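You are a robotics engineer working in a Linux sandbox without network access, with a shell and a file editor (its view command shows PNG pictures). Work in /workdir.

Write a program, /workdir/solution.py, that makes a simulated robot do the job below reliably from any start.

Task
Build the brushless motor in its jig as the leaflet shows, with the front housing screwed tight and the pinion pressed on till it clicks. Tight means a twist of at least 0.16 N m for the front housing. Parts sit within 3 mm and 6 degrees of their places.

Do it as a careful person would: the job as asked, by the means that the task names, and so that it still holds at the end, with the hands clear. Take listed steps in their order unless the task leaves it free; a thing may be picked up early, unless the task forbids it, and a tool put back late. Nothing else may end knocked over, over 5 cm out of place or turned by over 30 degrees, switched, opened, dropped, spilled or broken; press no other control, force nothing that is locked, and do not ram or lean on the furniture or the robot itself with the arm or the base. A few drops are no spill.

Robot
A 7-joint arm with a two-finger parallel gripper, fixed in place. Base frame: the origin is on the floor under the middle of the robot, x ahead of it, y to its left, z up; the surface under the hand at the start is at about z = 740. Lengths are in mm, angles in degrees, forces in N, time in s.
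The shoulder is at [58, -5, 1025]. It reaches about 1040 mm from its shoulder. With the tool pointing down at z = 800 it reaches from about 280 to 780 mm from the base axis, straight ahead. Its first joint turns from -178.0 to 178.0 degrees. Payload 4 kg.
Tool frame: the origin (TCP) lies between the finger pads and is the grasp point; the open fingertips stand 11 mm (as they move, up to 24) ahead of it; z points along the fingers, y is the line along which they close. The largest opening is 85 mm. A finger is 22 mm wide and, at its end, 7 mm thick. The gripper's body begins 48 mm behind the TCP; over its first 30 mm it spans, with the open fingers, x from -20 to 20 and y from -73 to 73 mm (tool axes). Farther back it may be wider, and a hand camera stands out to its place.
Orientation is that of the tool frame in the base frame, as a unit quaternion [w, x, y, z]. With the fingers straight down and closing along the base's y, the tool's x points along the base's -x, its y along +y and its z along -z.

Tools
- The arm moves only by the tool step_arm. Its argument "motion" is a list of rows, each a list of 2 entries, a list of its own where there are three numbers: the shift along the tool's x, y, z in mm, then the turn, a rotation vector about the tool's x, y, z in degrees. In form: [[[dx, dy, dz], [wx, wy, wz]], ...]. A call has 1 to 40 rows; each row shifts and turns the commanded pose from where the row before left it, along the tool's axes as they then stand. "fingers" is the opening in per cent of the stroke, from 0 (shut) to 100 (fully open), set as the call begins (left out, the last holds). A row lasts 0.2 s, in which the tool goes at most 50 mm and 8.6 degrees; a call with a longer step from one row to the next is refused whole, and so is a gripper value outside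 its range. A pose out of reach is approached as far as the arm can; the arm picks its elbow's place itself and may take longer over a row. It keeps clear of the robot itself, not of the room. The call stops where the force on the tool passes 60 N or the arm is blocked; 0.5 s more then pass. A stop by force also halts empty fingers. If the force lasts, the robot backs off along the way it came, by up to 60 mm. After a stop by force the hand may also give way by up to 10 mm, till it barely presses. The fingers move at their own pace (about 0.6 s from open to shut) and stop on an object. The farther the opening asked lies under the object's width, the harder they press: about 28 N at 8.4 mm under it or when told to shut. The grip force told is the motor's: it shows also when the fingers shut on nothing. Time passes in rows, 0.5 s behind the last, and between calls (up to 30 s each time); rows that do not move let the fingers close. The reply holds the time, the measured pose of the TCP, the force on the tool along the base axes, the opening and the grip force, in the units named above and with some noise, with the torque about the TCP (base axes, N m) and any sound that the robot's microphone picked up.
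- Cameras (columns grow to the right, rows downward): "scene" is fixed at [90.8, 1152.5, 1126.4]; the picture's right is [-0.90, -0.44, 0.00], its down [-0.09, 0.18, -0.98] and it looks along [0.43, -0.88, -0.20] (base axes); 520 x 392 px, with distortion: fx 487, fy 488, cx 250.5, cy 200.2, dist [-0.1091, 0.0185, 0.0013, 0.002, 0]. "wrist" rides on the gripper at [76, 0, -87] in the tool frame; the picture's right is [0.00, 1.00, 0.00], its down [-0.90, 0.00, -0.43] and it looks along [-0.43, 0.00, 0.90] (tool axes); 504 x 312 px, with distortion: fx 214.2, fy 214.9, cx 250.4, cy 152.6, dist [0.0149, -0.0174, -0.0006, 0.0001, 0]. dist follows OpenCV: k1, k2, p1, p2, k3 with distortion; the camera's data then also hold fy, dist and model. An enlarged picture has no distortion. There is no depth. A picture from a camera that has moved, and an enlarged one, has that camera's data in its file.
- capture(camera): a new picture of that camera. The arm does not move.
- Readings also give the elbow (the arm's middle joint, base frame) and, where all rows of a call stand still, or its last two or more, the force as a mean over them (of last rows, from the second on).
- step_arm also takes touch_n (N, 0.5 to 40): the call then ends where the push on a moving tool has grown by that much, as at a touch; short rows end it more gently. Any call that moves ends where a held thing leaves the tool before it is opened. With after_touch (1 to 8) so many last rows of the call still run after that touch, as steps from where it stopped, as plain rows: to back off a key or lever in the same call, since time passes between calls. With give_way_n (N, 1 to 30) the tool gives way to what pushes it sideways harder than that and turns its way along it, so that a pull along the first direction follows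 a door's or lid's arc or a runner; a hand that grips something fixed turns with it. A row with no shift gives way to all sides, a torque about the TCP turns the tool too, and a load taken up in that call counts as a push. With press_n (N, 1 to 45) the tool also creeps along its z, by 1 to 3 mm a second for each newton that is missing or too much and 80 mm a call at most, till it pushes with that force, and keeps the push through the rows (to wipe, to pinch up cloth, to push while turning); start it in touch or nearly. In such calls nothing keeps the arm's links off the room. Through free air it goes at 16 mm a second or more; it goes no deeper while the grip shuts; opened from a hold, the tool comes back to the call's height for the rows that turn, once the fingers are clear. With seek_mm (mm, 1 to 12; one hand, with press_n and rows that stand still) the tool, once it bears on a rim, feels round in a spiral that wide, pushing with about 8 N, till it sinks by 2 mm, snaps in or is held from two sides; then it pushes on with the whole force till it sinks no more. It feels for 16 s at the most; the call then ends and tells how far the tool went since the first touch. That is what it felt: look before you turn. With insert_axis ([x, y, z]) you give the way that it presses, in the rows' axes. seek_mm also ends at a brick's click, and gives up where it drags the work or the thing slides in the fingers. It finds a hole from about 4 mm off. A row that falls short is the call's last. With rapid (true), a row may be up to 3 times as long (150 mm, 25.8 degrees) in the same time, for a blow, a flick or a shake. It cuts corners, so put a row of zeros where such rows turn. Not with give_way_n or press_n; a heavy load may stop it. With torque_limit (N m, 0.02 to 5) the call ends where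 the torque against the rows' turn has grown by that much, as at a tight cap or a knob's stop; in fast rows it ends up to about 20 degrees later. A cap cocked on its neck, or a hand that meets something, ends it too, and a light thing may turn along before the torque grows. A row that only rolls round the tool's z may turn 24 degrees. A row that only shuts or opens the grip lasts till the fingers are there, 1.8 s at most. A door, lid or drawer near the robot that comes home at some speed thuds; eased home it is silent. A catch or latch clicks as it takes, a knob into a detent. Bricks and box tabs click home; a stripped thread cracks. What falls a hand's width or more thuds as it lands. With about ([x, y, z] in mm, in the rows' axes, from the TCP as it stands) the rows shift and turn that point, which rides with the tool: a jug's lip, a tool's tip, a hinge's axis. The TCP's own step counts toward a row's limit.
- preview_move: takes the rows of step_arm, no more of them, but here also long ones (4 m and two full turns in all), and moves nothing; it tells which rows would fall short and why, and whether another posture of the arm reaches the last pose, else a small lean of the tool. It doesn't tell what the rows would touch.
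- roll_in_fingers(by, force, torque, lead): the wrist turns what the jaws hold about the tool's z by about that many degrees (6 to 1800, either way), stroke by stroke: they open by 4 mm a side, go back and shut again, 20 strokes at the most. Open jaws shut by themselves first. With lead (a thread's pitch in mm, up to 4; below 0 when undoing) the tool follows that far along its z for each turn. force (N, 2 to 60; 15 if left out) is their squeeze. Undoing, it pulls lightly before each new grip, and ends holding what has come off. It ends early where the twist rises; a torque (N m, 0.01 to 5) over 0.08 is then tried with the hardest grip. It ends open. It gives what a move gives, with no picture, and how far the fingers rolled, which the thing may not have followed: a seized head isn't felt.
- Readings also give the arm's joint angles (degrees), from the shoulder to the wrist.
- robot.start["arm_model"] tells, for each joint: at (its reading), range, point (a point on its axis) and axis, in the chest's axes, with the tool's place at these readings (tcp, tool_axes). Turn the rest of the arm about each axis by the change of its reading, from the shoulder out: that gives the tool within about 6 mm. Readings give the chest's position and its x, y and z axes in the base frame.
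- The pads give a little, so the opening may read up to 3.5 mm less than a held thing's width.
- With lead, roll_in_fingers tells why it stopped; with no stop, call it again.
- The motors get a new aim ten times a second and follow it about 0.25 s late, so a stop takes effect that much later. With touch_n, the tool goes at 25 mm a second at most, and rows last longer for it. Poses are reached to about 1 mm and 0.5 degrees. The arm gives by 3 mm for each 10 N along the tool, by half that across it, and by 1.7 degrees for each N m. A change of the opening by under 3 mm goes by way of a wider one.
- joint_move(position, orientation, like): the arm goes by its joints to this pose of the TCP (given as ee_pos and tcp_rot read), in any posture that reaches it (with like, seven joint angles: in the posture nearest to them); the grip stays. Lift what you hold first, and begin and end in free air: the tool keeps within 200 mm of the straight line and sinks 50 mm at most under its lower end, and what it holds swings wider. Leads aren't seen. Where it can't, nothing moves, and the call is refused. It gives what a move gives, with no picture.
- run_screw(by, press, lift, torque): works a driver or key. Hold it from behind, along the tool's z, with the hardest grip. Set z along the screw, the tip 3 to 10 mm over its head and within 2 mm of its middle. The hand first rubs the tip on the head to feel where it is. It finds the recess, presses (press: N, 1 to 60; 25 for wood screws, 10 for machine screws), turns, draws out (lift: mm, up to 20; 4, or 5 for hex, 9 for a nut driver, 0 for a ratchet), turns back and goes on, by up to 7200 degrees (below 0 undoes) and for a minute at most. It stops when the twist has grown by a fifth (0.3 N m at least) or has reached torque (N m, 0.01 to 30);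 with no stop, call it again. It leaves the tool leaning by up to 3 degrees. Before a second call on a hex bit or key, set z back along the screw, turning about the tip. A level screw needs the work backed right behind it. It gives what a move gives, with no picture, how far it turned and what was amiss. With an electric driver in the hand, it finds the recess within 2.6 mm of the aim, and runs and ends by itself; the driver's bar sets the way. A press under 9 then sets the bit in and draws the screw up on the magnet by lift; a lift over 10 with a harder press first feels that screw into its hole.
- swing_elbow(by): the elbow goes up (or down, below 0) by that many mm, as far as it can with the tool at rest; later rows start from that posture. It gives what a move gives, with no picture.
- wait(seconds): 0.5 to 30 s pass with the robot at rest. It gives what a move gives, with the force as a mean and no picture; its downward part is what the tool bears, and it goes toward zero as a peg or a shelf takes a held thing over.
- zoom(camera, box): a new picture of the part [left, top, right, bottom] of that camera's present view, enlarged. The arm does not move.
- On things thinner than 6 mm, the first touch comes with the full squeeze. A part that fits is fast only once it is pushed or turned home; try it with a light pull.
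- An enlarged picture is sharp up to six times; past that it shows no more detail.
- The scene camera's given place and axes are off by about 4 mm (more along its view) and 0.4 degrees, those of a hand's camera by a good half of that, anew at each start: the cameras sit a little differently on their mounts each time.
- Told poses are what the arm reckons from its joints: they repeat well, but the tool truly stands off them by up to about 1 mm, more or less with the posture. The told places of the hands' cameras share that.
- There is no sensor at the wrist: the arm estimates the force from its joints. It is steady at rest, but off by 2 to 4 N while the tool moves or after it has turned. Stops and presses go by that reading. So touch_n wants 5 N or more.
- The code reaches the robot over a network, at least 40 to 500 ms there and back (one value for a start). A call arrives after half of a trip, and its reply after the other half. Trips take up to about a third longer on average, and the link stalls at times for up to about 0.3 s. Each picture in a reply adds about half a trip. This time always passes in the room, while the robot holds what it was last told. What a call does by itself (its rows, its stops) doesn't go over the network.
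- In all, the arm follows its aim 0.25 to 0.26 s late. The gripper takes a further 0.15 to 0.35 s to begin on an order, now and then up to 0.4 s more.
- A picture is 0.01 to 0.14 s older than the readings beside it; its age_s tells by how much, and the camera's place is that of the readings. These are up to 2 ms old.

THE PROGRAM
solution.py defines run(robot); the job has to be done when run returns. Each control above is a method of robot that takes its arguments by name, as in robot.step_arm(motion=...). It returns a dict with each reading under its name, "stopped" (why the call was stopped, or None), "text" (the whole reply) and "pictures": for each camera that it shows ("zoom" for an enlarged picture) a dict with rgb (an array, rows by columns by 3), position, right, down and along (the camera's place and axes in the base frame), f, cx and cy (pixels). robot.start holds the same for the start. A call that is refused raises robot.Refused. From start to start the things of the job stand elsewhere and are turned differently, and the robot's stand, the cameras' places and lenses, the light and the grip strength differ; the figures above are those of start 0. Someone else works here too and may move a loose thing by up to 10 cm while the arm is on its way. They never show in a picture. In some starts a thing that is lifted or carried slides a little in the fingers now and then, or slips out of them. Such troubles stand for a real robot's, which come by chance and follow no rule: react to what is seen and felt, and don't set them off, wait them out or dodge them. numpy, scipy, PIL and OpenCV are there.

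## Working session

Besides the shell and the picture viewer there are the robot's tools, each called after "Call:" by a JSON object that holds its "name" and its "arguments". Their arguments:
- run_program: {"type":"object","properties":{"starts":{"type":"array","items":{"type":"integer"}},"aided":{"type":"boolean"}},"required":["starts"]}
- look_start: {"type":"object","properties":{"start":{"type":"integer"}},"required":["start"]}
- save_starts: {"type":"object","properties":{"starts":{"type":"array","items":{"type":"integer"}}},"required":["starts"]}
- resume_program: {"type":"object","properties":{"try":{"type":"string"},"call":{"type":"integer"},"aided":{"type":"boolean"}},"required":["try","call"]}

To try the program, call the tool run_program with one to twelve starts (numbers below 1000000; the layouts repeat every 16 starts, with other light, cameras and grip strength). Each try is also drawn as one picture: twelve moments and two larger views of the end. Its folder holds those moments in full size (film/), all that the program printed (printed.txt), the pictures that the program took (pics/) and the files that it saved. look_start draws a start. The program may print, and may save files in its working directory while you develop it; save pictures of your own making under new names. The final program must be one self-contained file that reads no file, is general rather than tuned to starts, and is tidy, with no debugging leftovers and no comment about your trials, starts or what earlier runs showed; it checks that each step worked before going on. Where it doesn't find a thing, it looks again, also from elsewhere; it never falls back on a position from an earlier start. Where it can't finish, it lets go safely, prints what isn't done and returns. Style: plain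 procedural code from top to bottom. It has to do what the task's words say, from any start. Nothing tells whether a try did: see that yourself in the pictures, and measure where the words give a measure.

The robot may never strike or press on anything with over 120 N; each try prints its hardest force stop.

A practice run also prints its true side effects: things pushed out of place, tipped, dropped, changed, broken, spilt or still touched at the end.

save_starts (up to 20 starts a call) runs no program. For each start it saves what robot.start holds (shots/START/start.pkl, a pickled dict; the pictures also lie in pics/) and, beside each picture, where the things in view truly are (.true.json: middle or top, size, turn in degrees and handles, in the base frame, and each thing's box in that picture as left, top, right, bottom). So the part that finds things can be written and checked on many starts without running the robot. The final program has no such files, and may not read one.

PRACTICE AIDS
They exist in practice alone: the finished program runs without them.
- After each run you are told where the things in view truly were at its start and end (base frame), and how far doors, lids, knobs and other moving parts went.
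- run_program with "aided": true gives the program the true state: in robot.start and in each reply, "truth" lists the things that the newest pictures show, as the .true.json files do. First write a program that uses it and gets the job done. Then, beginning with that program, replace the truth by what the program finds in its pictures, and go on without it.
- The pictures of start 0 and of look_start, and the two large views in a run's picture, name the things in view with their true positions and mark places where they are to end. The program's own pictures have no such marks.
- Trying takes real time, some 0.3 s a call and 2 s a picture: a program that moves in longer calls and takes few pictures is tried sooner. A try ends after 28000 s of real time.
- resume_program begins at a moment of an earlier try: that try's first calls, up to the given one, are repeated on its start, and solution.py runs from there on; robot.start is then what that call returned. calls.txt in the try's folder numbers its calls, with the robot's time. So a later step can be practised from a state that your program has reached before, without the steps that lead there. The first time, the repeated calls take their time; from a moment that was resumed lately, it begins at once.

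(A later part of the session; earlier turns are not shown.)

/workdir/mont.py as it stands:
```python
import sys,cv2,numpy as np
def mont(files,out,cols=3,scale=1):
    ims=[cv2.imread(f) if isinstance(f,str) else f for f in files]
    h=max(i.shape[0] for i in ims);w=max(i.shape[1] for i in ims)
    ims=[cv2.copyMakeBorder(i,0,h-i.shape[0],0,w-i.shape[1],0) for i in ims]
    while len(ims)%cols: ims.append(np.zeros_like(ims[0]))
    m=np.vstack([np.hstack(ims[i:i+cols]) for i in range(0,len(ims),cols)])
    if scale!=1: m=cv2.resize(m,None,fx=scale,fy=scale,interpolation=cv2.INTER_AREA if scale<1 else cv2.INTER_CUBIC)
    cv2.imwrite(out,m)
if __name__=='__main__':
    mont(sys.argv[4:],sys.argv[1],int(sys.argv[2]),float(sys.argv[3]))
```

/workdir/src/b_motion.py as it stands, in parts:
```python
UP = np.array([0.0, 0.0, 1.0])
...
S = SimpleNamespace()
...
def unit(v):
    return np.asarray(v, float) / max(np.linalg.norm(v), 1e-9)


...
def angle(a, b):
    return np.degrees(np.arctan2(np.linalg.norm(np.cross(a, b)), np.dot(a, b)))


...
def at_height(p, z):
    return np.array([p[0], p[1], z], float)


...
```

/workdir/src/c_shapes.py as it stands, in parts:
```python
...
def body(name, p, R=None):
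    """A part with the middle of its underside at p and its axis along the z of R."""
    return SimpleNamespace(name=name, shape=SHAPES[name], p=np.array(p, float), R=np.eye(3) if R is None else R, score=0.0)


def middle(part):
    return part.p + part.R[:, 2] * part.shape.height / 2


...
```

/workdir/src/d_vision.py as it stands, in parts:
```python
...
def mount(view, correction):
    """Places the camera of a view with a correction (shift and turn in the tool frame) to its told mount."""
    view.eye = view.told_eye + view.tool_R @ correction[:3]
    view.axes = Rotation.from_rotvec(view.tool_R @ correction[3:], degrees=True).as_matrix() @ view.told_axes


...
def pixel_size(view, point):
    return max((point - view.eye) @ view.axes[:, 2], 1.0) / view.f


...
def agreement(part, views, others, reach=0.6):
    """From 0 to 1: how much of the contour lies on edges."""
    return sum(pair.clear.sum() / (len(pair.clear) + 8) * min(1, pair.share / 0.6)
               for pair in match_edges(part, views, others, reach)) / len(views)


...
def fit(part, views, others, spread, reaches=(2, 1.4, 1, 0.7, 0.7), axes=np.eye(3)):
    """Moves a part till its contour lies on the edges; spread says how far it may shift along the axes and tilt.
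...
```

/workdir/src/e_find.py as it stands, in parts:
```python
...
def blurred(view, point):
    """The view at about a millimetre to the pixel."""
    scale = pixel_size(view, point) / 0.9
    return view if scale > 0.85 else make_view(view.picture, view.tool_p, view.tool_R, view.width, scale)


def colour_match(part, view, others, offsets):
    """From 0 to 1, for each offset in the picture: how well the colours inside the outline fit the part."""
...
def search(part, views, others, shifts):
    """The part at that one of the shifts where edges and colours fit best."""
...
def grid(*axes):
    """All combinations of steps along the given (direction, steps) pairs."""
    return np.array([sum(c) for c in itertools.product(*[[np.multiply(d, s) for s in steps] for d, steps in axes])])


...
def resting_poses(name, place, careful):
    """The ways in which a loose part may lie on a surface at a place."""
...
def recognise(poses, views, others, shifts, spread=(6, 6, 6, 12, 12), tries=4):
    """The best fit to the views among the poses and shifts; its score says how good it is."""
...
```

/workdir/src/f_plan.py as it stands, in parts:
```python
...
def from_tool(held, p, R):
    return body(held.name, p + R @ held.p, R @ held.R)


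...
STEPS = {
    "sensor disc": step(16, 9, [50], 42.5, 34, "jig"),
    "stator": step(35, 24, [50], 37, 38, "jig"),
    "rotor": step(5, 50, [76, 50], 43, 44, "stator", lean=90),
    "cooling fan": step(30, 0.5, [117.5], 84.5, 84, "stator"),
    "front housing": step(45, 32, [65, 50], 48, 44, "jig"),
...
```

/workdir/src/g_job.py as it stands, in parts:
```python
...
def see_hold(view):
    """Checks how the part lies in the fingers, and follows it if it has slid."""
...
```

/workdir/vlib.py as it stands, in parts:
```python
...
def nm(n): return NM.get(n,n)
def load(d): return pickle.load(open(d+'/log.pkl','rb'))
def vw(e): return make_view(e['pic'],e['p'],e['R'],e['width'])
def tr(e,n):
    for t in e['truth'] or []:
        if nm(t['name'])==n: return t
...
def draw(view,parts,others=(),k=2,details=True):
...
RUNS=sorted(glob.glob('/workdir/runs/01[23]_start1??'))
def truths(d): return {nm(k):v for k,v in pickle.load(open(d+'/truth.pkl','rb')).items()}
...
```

```bash
cd /workdir; grep -v "candidates" runs/015_start3/dev.txt | cut -c1-280 | awk '$1>140' | head -70
```

```text
 142.1 lower_to 43 -> True  
 142.1    #93 step_arm {'touch_n': 7} [595.9, 69.3, 824.0] F [-1.4, 0.2, -1.2] Mz -0.01 w 34.4 34.0 q [7, 44, 0, 84, 1, 52, 90]
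 143.6 lower_to 37 -> True  
 143.6    #94 step_arm {'fingers': 54.588235294117645} [595.7, 69.4, 823.1] F [-0.9, 1.3, 0.5] Mz -0.01 w 46.8 0.0 q [7, 44, 0, 84, 1, 52, 90]
 147.2 insert  -> True  
 148.3    #97 zoom 23
 150.5    #99 zoom 24
 150.5 look_at_build stator -> <stator [595.9, 70.4, 800.1] tilt 0.3 s 0.72 err[0.9, 0.4, 0.1] t0 y48>  
 154.4    #102 zoom 25
 156.5    #104 zoom 26
 156.5 inspect rotor -> <rotor [444.0, -139.3, 748.7] tilt 88.6 s 0.48 err[0.0, -0.3, -1.3] t90 y99> (1.7s) 
 156.5 plan_grasp <rotor [444.0, -139.3, 748.7] tilt 88.6 s 0.48 err[0.0, -0.3, -1.3] t90 y99> -> <grip lean 90 slant 1 roll -152 open 21 cost 59>  
 156.5    #105 step_arm {'fingers': 24.705882352941178} [444.8, -148.2, 873.3] F [-2.1, 0.7, -2.3] Mz -0.15 w 20.8 0.1 q [-22, 26, -1, 108, 1, 46, 91]
 173.5    #107 zoom 27
 173.5 find_again <rotor [444.0, -139.3, 748.7] tilt 88.6 s 0.48 err[0.0, -0.3, -1.3] t90 y99> -> <rotor [445.2, -138.4, 748.8] tilt 88.6 s 0.59 err[1.2, 0.6, -1.2] t90 y99>  
 174.8    #109 step_arm {'touch_n': 7} [421.4, -141.9, 764.6] F [-1.7, -1.3, 0.2] Mz -0.17 w 20.8 0.0 q [-21, 38, 1, 116, 0, 27, -150]
 177.8    #110 zoom 28
 177.8 find_again <rotor [445.2, -138.4, 748.8] tilt 88.6 s 0.59 err[1.2, 0.6, -1.2] t90 y99> -> <rotor [445.7, -138.5, 748.8] tilt 88.6 s 0.59 err[1.7, 0.5, -1.2] t90 y99>  
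 182.9    #116 step_arm {'fingers': 0.0} [422.1, -141.7, 765.5] F [-1.4, -3.2, -1.1] Mz -0.25 w 4.8 30.7 q [-20, 38, 1, 116, 0, 27, -151]
 184.7    #117 step_arm {'touch_n': 8} [422.1, -142.0, 787.7] F [1.6, 0.9, -1.4] Mz 0.08 w 4.8 30.7 q [-21, 35, 0, 115, 2, 31, -152]
 186.7 pick  -> None  held <rotor [-24.2, 0.0, 16.1] tilt 89.9 s 0.00> world <rotor [445.7, -138.5, 771.0] tilt 88.6 s 0.00 err[2.7, 0.5, -1.0] t90 y99>
 227.3    #129 zoom 29
 227.3 see_hold <> -> False  held <rotor [-24.2, 0.0, 16.1] tilt 89.9 s 0.00> world <rotor [596.2, 70.6, 872.8] tilt 0.1 s 0.00 err[0.2, -0.4, -2.2] t2 y-78>
 227.3 aim_over_jig  -> None  
 227.3 insert  -> False  
 234.8    #135 step_arm {'touch_n': 8} [485.6, 82.0, 822.1] F [0.3, 0.2, -1.5] Mz -0.13 w 4.8 30.9 q [40, 60, 2, 83, 39, 84, -151]
 236.6    #136 step_arm {'touch_n': 6} [485.3, 80.8, 798.6] F [-1.0, -0.9, 4.6] Mz 0.0 w 4.8 31.3 q [39, 62, 1, 83, 40, 83, -153]
 241.7    #138 step_arm {'fingers': 19.764705882352942} [485.3, 80.8, 798.6] F [-1.3, -1.6, 1.4] Mz 0.1 w 16.8 0.1 q [39, 62, 2, 82, 40, 83, -153]
 245.0 set_down  -> None  
 251.2    #143 zoom 30
 253.3    #145 zoom 31
 253.3 inspect rotor -> None (1.7s) 
 260.0    #148 zoom 32
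 265.5    #151 zoom 33
 267.5    #153 zoom 34
 267.5 inspect rotor -> None (1.7s) 
 273.7    #156 zoom 35
 277.4    #159 zoom 36
 284.5    #163 zoom 37
 286.5    #165 zoom 38
 286.5 inspect rotor -> None  
 295.5    #170 zoom 39
 299.4    #173 zoom 40
 302.3    #176 zoom 41
 305.3    #179 zoom 42
 308.1    #182 zoom 43
 311.5    #185 zoom 44
 314.7    #188 zoom 45
 318.5    #191 zoom 46
 321.4    #194 zoom 47
 334.6    #199 zoom 48
 336.6    #201 zoom 49
 336.6 inspect rotor -> None (1.6s) 
 342.1    #204 zoom 50
 345.1    #206 zoom 51
 345.1 inspect rotor -> None  
 358.6    #213 zoom 52
 362.5    #216 zoom 53
 365.9    #219 zoom 54
 369.3    #222 zoom 55
 372.7    #225 zoom 56
 376.7    #228 zoom 57
 379.8    #231 zoom 58
 390.3    #236 zoom 59
 392.4    #238 zoom 60
 392.4 inspect rotor -> None  
 395.9    #240 zoom 61
 398.1    #242 zoom 62
 398.1 inspect rotor -> None (5.0s) 
 404.9 mount [-0.86  1.49  1.36 -0.02 -0.01 -0.  ]
```

View /workdir/runs/015_start3/film.png

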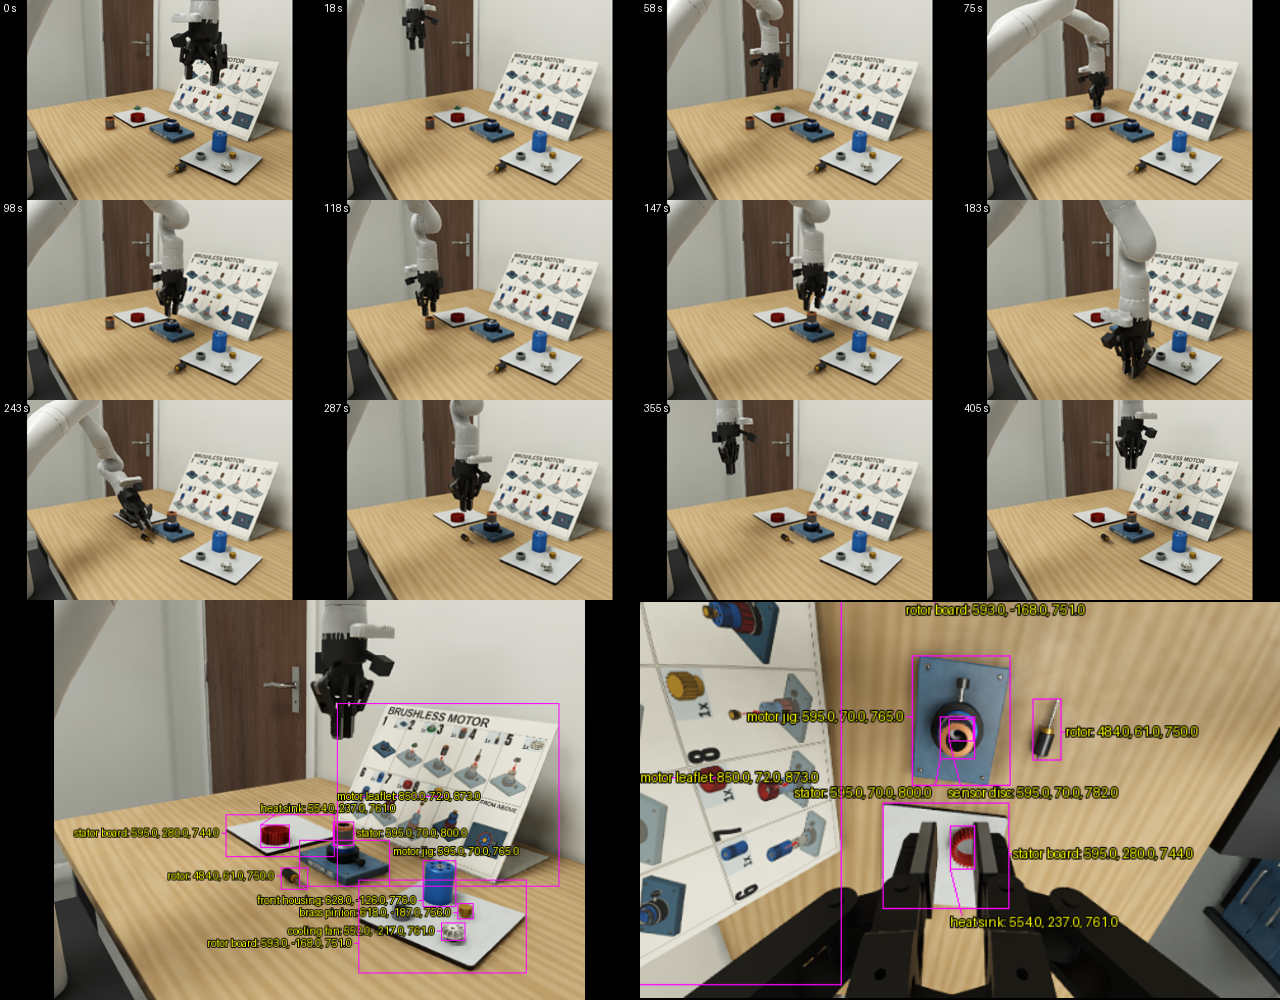

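```bash
cd /workdir && cat > /tmp/t16.py <<'EOF'
exec(open('/workdir/vlib.py').read())
L=load('runs/015_start3'); ims=[]
steps = np.arange(-15, 16, 1.5)
shifts = grid(([1, 0, 0], steps), ([0, 1, 0], steps), (UP, [-8, -4, 0, 4, 9]))
for pair in ((25,26),(33,34)):
    es=[L[i] for i in pair]; S.mount=es[0]['mount']; views=[vw(e) for e in es]; t=tr(es[0],'rotor')
    p=recognise(resting_poses('rotor',at_height(t['centre'],748),True),views,(),shifts,tries=6)
    print((middle(p)-t['centre']).round(1),p.R[:,2].round(3),p.score,[agreement(p,[v],()) for v in views],[colour_match(p,blurred(v,middle(p)),(),np.zeros((1,2))) for v in views])
    ims+=[cv2.resize(draw(v,[p]),(756,468)) for v in views]
e=L[29]; v=vw(e); h=body(*e['held']); p=from_tool(h,e['p'],e['R']); q=fit(p,[v],(),(2,2,2,3,3)); print(middle(q)-middle(p),q.score,agreement(p,[v],()))
ims+=[cv2.resize(draw(v,[x]),(756,468)) for x in (p,q)]
cv2.imwrite('pics/a.png',np.vstack([np.hstack(ims[i:i+2]) for i in range(0,len(ims),2)]))
EOF
rm -f pics/a.png; OMP_NUM_THREADS=1 python /tmp/t16.py
```

```text
[ 0.1 -0.3 -1.2] [-0.989 -0.149  0.02 ] 0.48118093198194495 [np.float64(0.44142908956008536), np.float64(0.514864130854406)] [array([0.92540567]), array([0.85335266])]
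[ 1.7  0.7 -0.6] [-0.036 -0.999  0.021] 0.4211738858973669 [np.float64(0.3977761303117925), np.float64(0.4279551140234541)] [array([0.90256183]), array([0.90728107])]
[ 0.23052201 -0.41691402  0.23878009] 0.12031818559069848 0.08883989490843044
```

View /workdir/pics/a.png

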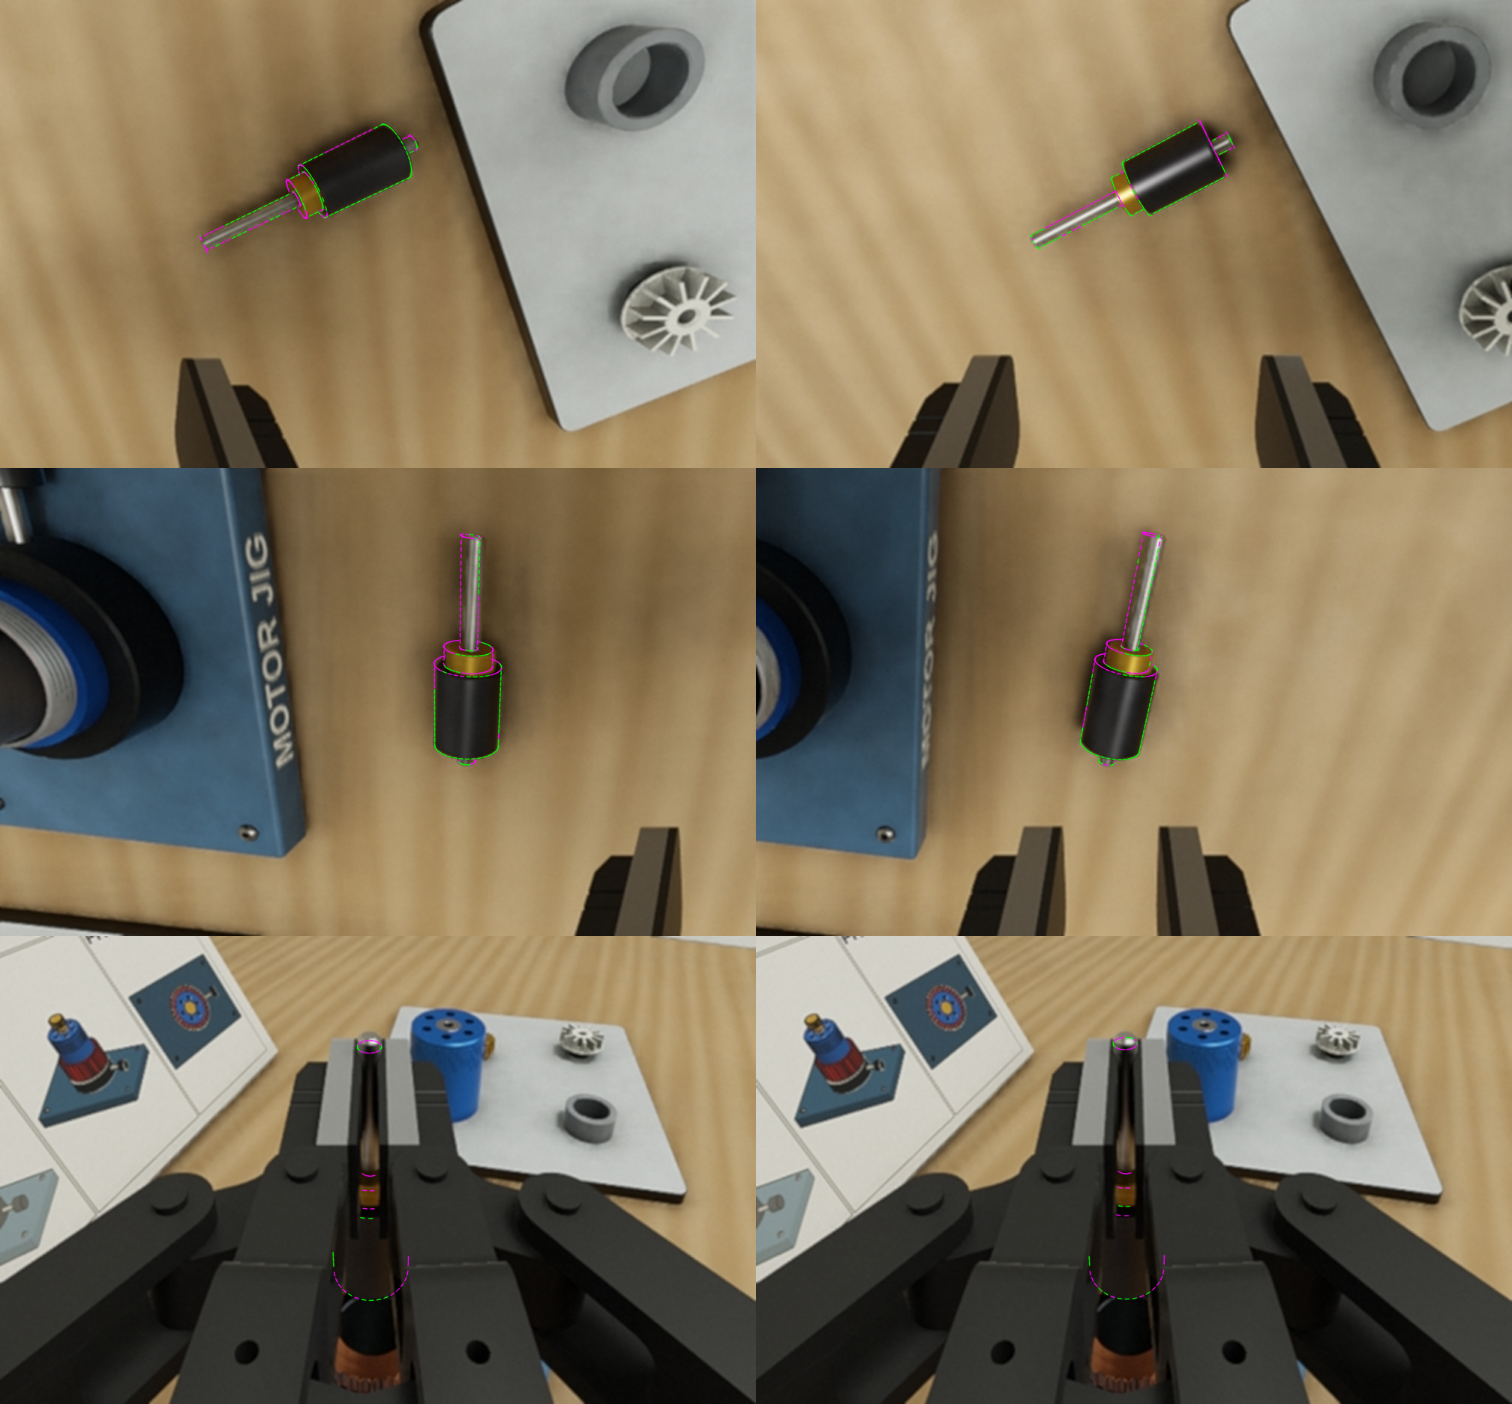

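```bash
cd /workdir && cat > /tmp/t17.py <<'EOF'
exec(open('/workdir/vlib.py').read())
k=int(sys.argv[1]); rng=np.random.default_rng(k)
steps = np.arange(-15, 16, 1.5)
sh = grid(([1, 0, 0], steps), ([0, 1, 0], steps), (UP, [-8, -4, 0, 4, 9]))
res={}
for d in RUNS[k::4]:
    L=load(d); T=truths(d); S.mount=np.zeros(6)
    V=[vw(e) for e in L if nm(e['tag'])=='jig']; j=recognise(resting_poses('jig',T['jig']['centre'],False)[:1],V,(),sh)
    e=j.p-at_height(T['jig']['centre'],740); S.mount[:3]=-V[0].tool_R.T@e
    for m in ['jig',*STEPS]:
        V=[vw(e) for e in L if nm(e['tag'])==m]; c=at_height(T[m]['centre'],748)
        for n in STEPS:
            if n!=m:
                p=recognise(resting_poses(n,c+rng.uniform(-8,8,3)*[1,1,0],True),V,(),sh,tries=6)
                res.setdefault(n,[]).append((round(p.score,2),m[:6]))
for n,v in res.items(): print(n,[(float(a),b) for a,b in sorted(v)[::-1][:6]])
EOF
time (OMP_NUM_THREADS=1 python /tmp/t17.py 0 > /tmp/o0 & OMP_NUM_THREADS=1 python /tmp/t17.py 1 > /tmp/o1; wait); cat /tmp/o0 /tmp/o1
grep -h "inspect\|look_at_build\|find_again\|check_jig\|find_jig" runs/015_start*/dev.txt | python -c "
import sys,re,collections
d=collections.defaultdict(list)
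for l in sys.stdin:
    m=re.search(r'^\s*\S+ (\w+) .*-> <([a-z ]+) \[.*? s ([\d.]+)',l)
    if m: d[m[1],m[2]].append(float(m[3]))
for k,v in sorted(d.items()): print(k,sorted(v)[:5],len(v))
"
```

```text
sensor disc [(0.13, 'stator'), (0.13, 'jig'), (0.13, 'jig'), (0.13, 'jig'), (0.12, 'jig'), (0.12, 'coolin')]
stator [(0.15, 'heat s'), (0.12, 'heat s'), (0.12, 'heat s'), (0.12, 'heat s'), (0.1, 'jig'), (0.1, 'jig')]
rotor [(0.28, 'stator'), (0.27, 'stator'), (0.26, 'stator'), (0.21, 'stator'), (0.21, 'sensor'), (0.21, 'sensor')]
cooling fan [(0.21, 'sensor'), (0.17, 'sensor'), (0.16, 'stator'), (0.16, 'sensor'), (0.16, 'pinion'), (0.16, 'pinion')]
front housing [(0.29, 'jig'), (0.27, 'jig'), (0.24, 'jig'), (0.23, 'jig'), (0.09, 'heat s'), (0.08, 'stator')]
heat sink [(0.12, 'jig'), (0.1, 'jig'), (0.09, 'stator'), (0.09, 'sensor'), (0.09, 'rotor'), (0.09, 'jig')]
pinion [(0.21, 'rotor'), (0.2, 'rotor'), (0.2, 'rotor'), (0.2, 'heat s'), (0.17, 'sensor'), (0.16, 'sensor')]
sensor disc [(0.14, 'jig'), (0.13, 'jig'), (0.13, 'jig'), (0.13, 'jig'), (0.13, 'coolin'), (0.13, 'coolin')]
stator [(0.13, 'heat s'), (0.12, 'heat s'), (0.1, 'jig'), (0.1, 'heat s'), (0.09, 'sensor'), (0.09, 'jig')]
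rotor [(0.26, 'stator'), (0.25, 'stator'), (0.24, 'stator'), (0.23, 'stator'), (0.22, 'sensor'), (0.21, 'heat s')]
cooling fan [(0.23, 'sensor'), (0.22, 'stator'), (0.21, 'sensor'), (0.21, 'sensor'), (0.21, 'pinion'), (0.21, 'heat s')]
front housing [(0.32, 'jig'), (0.29, 'jig'), (0.29, 'jig'), (0.25, 'jig'), (0.09, 'heat s'), (0.08, 'stator')]
heat sink [(0.17, 'pinion'), (0.12, 'sensor'), (0.09, 'jig'), (0.09, 'jig'), (0.09, 'jig'), (0.09, 'front ')]
pinion [(0.19, 'rotor'), (0.18, 'rotor'), (0.17, 'rotor'), (0.16, 'sensor'), (0.16, 'sensor'), (0.15, 'sensor')]
('find_again', 'cooling fan') [0.68, 0.69, 0.7, 0.7, 0.7] 14
('find_again', 'front housing') [0.06, 0.6, 0.6, 0.63, 0.64] 46
('find_again', 'heat sink') [0.78, 0.79, 0.79, 0.8, 0.8] 16
('find_again', 'jig') [0.57, 0.57, 0.6, 0.61, 0.62] 23
('find_again', 'pinion') [0.73, 0.77, 0.78, 0.79, 0.79] 14
('find_again', 'rotor') [0.59, 0.59, 0.73, 0.73, 0.75] 16
('find_again', 'sensor disc') [0.06, 0.62, 0.69, 0.7, 0.71] 17
('find_again', 'stator') [0.47, 0.52, 0.54, 0.55, 0.55] 32
('inspect', 'cooling fan') [0.79, 0.83, 0.83, 0.83, 0.83] 7
('inspect', 'front housing') [0.63, 0.68, 0.73, 0.73, 0.74] 9
('inspect', 'heat sink') [0.77, 0.77, 0.8, 0.83, 0.84] 8
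('inspect', 'pinion') [0.81, 0.83, 0.83, 0.83, 0.84] 7
('inspect', 'rotor') [0.48, 0.6, 0.62, 0.67, 0.68] 8
('inspect', 'sensor disc') [0.61, 0.67, 0.67, 0.7, 0.7] 9
('inspect', 'stator') [0.51, 0.6, 0.61, 0.63, 0.64] 9
('look_at_build', 'cooling fan') [0.76, 0.8, 0.81, 0.82, 0.83] 7
('look_at_build', 'front housing') [0.69, 0.7, 0.73, 0.75, 0.75] 14
('look_at_build', 'heat sink') [0.67, 0.69, 0.74, 0.77, 0.77] 7
('look_at_build', 'pinion') [0.79, 0.82, 0.82, 0.84, 0.87] 10
('look_at_build', 'rotor') [0.67, 0.7, 0.7, 0.7, 0.71] 7
('look_at_build', 'sensor disc') [0.58, 0.6, 0.6, 0.62, 0.63] 8
('look_at_build', 'stator') [0.64, 0.72, 0.72, 0.74, 0.76] 8
real	5m4.091s
user	9m54.311s
sys	0m3.350s
```

```bash
cd /workdir && cat > ev.sh <<'EOF'
#!/bin/bash
# notable events in runs
for d in "$@"; do echo "== $d"; grep -h "RAISED\|-> None *$\|False\|feel_for_hole\|set_down\|push_home\|heard\|left the tool\|passed its limit\|check_jig\|grip lean [^0]\|fell short\|stopped: " $d/dev.txt | grep -v " pick  -> None\| screw <\|twist at the wrist\|heard: snap" | cut -c1-${W:-210}; done
EOF
chmod +x ev.sh; ./ev.sh runs/015_start{2,4,5,6,7,10,12}; echo; grep -h "see_hold" runs/015_start*/dev.txt | sed 's/.*world//' | cut -c1-120 | sort | awk '{print}' | head -70
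```

```text
== runs/015_start2
 130.7 plan_grasp <stator [708.6, 536.0, 761.0] tilt 0.0 s 0.61 err[1.6, 0.0, -1.0] t0 y18> -> <grip lean -30 slant 30 roll 133 open 51 cost 55>  
 153.2 aim_over_jig  -> None  
 153.2 insert  -> False  
 174.2 set_down  -> None  
== runs/015_start4
 108.5 plan_grasp <stator [687.9, 464.3, 769.2] tilt 0.0 s 0.69 err[1.9, 0.3, -0.8] t0 y-103> -> <grip lean 15 slant 15 roll 19 open 51 cost 12>  
 192.7 lower_to 43 -> False  
 195.2 feel_for_hole  -> None  
 196.7 lower_to 43 -> False  
== runs/015_start5
  64.5 pick RAISED Again('the sensor disc is no longer where it was')
  72.7 check_jig  -> None  
  78.5 inspect sensor disc -> None  
 173.3 plan_grasp <rotor [665.8, -397.7, 777.0] tilt 0.0 s 0.62 err[-0.2, 0.3, -0.0] t0 y32> -> <grip lean 5 slant 5 roll -16 open 21 cost 5>  
 561.9 push_home <pinion [595.8, -79.6, 853.1] tilt 0.4 s 0.82 err[0.8, 0.4, 1.1] t0 y-131> -> None  
== runs/015_start6
  62.3 plan_grasp <sensor disc [695.0, 254.5, 753.1] tilt 18.2 s 0.67 err[0.0, 0.5, 0.1] t19 y177> -> <grip lean 15 slant 13 roll 30 open 32 cost 16>  
 261.3 pick RAISED Again('the front housing is no longer where it was')
 266.7 check_jig  -> None  
 594.0 push_home <pinion [594.9, 120.9, 853.4] tilt 0.2 s 0.88 err[-0.1, 0.9, 1.4] t0 y103> -> None  
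== runs/015_start7
 531.2 push_home <pinion [596.1, 69.5, 853.2] tilt 0.1 s 0.88 err[1.1, -0.5, 1.2] t0 y-61> -> None  
== runs/015_start10
  73.3 plan_grasp <sensor disc [704.6, 349.2, 752.0] tilt 17.7 s 0.61 err[0.6, 0.2, -1.0] t18 y-13> -> <grip lean 22 slant 7 roll -1 open 32 cost 48>  
 210.2 lower_to 43 -> False  
 219.4 feel_for_hole  -> None  
 277.0 plan_grasp <front housing [632.9, 50.8, 762.6] tilt 89.7 s 0.63 err[0.9, 0.8, -0.4] t90 y176> -> <grip lean 75 slant 15 roll 63 open 61 cost 90>  
 305.3 aim_over_jig  -> None  
 305.3 insert  -> False  
 324.0 set_down  -> None  
 573.4 lower_to 39.50 -> False  
== runs/015_start12
 221.7 lower_to 43 -> False  
 234.2 feel_for_hole  -> None  
 585.4 plan_grasp <heat sink [706.4, 476.8, 759.9] tilt 13.5 s 0.77 err[0.4, 0.8, 0.9] t14 y43> -> <grip lean 30 slant 17 roll -8 open 74 cost 53>  
 614.1 aim_over_jig  -> None  
 614.1 insert  -> False  
 633.8 set_down  -> None  

 <cooling fan [594.4, 169.8, 875.2] tilt 0.2 s 0.00 err[0.4, -0.2, 0.2] t1 y-74>
 <cooling fan [594.6, 120.1, 876.3] tilt 0.0 s 0.00 err[-0.4, 0.1, 0.3] t1 y-54>
 <cooling fan [595.4, 170.6, 876.4] tilt 0.2 s 0.00 err[0.4, 0.6, -0.6] t1 y-55>
 <cooling fan [595.6, -79.9, 875.8] tilt 0.4 s 0.00 err[-0.4, 0.1, -0.2] t1 y-64>
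 <cooling fan [595.6, 220.1, 876.2] tilt 0.1 s 0.00 err[0.6, -0.9, 0.2] t0 y-58>
 <cooling fan [595.6, 68.7, 875.9] tilt 0.3 s 0.00 err[0.6, -0.3, -0.1] t2 y-60>
 <cooling fan [645.4, 169.7, 876.2] tilt 0.2 s 0.00 err[0.4, -0.3, 0.2] t1 y-65>
 <front housing [594.3, 120.6, 899.3] tilt 0.1 s 0.00 err[0.3, 0.6, 0.3] t0 y-76>
 <front housing [594.9, 219.7, 898.8] tilt 0.2 s 0.00 err[-0.1, -0.3, -0.2] t0 y-87>
 <front housing [594.9, 69.4, 899.3] tilt 0.1 s 0.00 err[-0.1, 0.4, 0.3] t0 y-161>
 <front housing [595.4, -80.2, 899.4] tilt 0.2 s 0.00 err[0.4, -0.2, -0.6] t0 y-75>
 <front housing [595.7, 169.7, 900.1] tilt 0.1 s 0.00 err[0.7, -0.3, -0.9] t0 y-74>
 <front housing [595.9, 169.2, 899.8] tilt 0.6 s 0.00 err[0.9, -0.8, -0.2] t1 y-3>
 <front housing [645.5, 169.7, 899.3] tilt 0.2 s 0.00 err[0.5, -0.3, -0.7] t0 y178>
 <heat sink [594.2, -80.4, 884.5] tilt 0.2 s 0.00 err[0.2, 0.6, 0.5] t0 y167>
 <heat sink [594.4, 121.2, 883.9] tilt 0.4 s 0.00 err[-0.6, 0.2, -0.1] t0 y15>
 <heat sink [595.1, 170.3, 884.7] tilt 0.2 s 0.00 err[0.1, -0.7, 0.7] t0 y-14>
 <heat sink [595.1, 170.7, 877.3] tilt 1.5 s 0.00 err[0.1, 0.7, 0.3] t1 y180>
 <heat sink [595.2, 219.9, 883.9] tilt 0.2 s 0.00 err[0.2, -0.1, -0.1] t0 y29>
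 <heat sink [595.6, 69.6, 884.8] tilt 0.2 s 0.00 err[0.6, -0.4, 0.8] t0 y93>
 <heat sink [645.9, 169.9, 885.0] tilt 0.5 s 0.00 err[-0.1, -1.1, -0.0] t0 y-151>
 <pinion [594.8, 120.5, 879.8] tilt 0.3 s 0.00 err[-0.2, 0.5, 0.8] t0 y103>
 <pinion [594.9, -80.5, 879.4] tilt 0.2 s 0.00 err[-0.1, -0.5, -0.6] t0 y-131>
 <pinion [594.9, 169.8, 880.8] tilt 0.1 s 0.00 err[-0.1, -0.2, -0.2] t0 y-57>
 <pinion [595.1, 171.5, 879.2] tilt 0.1 s 0.00 err[0.1, 0.5, -0.8] t0 y-73>
 <pinion [595.6, 70.0, 879.5] tilt 0.3 s 0.00 err[0.6, -1.0, -0.5] t0 y-61>
 <pinion [595.9, 219.3, 878.9] tilt 0.1 s 0.00 err[0.9, -0.7, -0.1] t0 y-59>
 <pinion [645.5, 170.0, 880.4] tilt 0.2 s 0.00 err[0.5, -0.0, 0.4] t0 y62>
 <rotor [594.2, 219.4, 863.0] tilt 15.9 s 0.00 err[0.2, 0.4, -8.0] t0 y75>
 <rotor [594.7, 172.4, 862.4] tilt 16.2 s 0.00 err[-0.3, 3.4, -7.6] t1 y30>
 <rotor [595.0, -79.4, 863.7] tilt 11.1 s 0.00 err[0.0, 0.6, -9.3] t0 y57>
 <rotor [595.1, 121.1, 872.1] tilt 0.1 s 0.00 err[0.1, 0.1, 0.1] t0 y115>
 <rotor [595.1, 170.3, 864.7] tilt 13.6 s 0.00 err[0.1, 0.3, -8.3] t0 y-94>
 <rotor [595.8, 69.5, 872.3] tilt 0.1 s 0.00 err[0.8, -0.5, -0.7] t0 y80>
 <rotor [596.2, 70.6, 872.8] tilt 0.1 s 0.00 err[0.2, -0.4, -2.2] t2 y-78>
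 <rotor [645.4, 169.5, 872.6] tilt 0.1 s 0.00 err[0.4, -0.5, -0.4] t0 y-124>
 <sensor disc [594.9, 120.8, 811.9] tilt 0.4 s 0.00 err[-0.1, 0.8, 0.9] t0 y174>
 <sensor disc [595.1, -78.7, 812.2] tilt 0.1 s 0.00 err[0.1, 0.3, 0.2] t0 y-17>
 <sensor disc [595.2, 69.1, 811.9] tilt 0.2 s 0.00 err[0.2, -0.9, -0.1] t0 y38>
 <sensor disc [595.5, 169.4, 810.8] tilt 0.2 s 0.00 err[0.5, 0.4, 0.8] t3 y-79>
 <sensor disc [595.6, 170.1, 812.6] tilt 0.1 s 0.00 err[0.6, 0.1, -0.4] t0 y78>
 <sensor disc [595.7, 220.2, 812.4] tilt 0.3 s 0.00 err[0.7, 0.2, 0.4] t1 y41>
 <sensor disc [596.2, 70.5, 811.6] tilt 0.0 s 0.00 err[0.2, -0.5, -0.4] t0 y-138>
 <sensor disc [645.0, 169.4, 811.4] tilt 0.1 s 0.00 err[1.0, -0.6, 0.4] t0 y-154>
 <stator [594.5, 121.0, 826.2] tilt 0.1 s 0.00 err[-0.5, -0.0, -0.8] t0 y36>
 <stator [595.2, -79.1, 826.6] tilt 0.2 s 0.00 err[0.2, 0.9, -0.4] t0 y24>
 <stator [595.4, 170.3, 826.5] tilt 0.4 s 0.00 err[-0.6, 1.3, -1.5] t0 y57>
 <stator [595.6, 69.7, 825.7] tilt 0.3 s 0.00 err[0.6, -0.3, -0.3] t0 y-25>
 <stator [595.8, 220.3, 826.2] tilt 0.1 s 0.00 err[-0.2, 0.3, -0.8] t0 y-117>
 <stator [596.0, 70.4, 826.3] tilt 0.3 s 0.00 err[1.0, -0.6, -0.7] t0 y48>
 <stator [596.1, 170.4, 826.3] tilt 0.4 s 0.00 err[1.1, -0.6, -0.7] t0 y-175>
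 <stator [645.5, 169.7, 826.5] tilt 0.1 s 0.00 err[0.5, -1.3, -0.5] t0 y-20>
```

```bash
cd /workdir && cat > /tmp/t18.py <<'EOF'
exec(open('/workdir/vlib.py').read())
ims=[]
for d in sorted(glob.glob('runs/01[45]_start*')):
    for e in load(d):
        if e['held'] and e['held'][0]=='rotor' and not d.endswith('t3'):
            S.mount=e['mount']; v=vw(e); S.held=body(*e['held']); S.p,S.R=e['p'],e['R']; p=from_tool(S.held,S.p,S.R)
            ray, side = unit(middle(p) - v.eye), S.R[:, 1]
            q=fit(p,[v],(),(2,1,0.05,0.4,0.4),axes=np.array([np.cross(side, ray), side, ray]).T)
            see_hold(v); r=from_tool(S.held,S.p,S.R)
            print(d,round(q.score,2),(middle(q)-middle(p)).round(1),round(agreement(r,[v],()),2),round(angle(r.R[:,2],UP)), pixel_size(v,middle(p)))
            if angle(r.R[:,2],UP)>5 and len(ims)<6: ims+=[draw(v,[x],k=3)[:700,400:1100] for x in (q,r)]
            break
cv2.imwrite('pics/a.png',np.vstack([np.hstack(ims[0::2]),np.hstack(ims[1::2])]))
EOF
rm -f pics/a.png; OMP_NUM_THREADS=1 python /tmp/t18.py
```

```text
runs/014_start0 0.59 [-0.1  0.1  0. ] 0.59 1 0.24352260860773609
runs/014_start1 0.55 [0.2 0.3 0.1] 0.55 0 0.25328625723367953
runs/015_start10 0.47 [ 0.5 -0.7 -0.5] 0.59 16 0.25204197065886147
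runs/015_start12 0.44 [-0.1 -0.4  0.2] 0.49 14 0.2443075270469573
runs/015_start2 0.47 [-0.3 -0.2  0. ] 0.47 0 0.25192119341003294
runs/015_start4 0.45 [-0.5 -0.3  0.4] 0.48 16 0.24456630185372846
runs/015_start5 0.51 [ 0.4  0.2 -0.1] 0.54 11 0.21825008856498646
runs/015_start6 0.5 [ 0.2 -0.2  0. ] 0.5 0 0.2429075286984154
runs/015_start7 0.5 [ 0.1 -0.3  0.2] 0.5 0 0.24842659150468188
```

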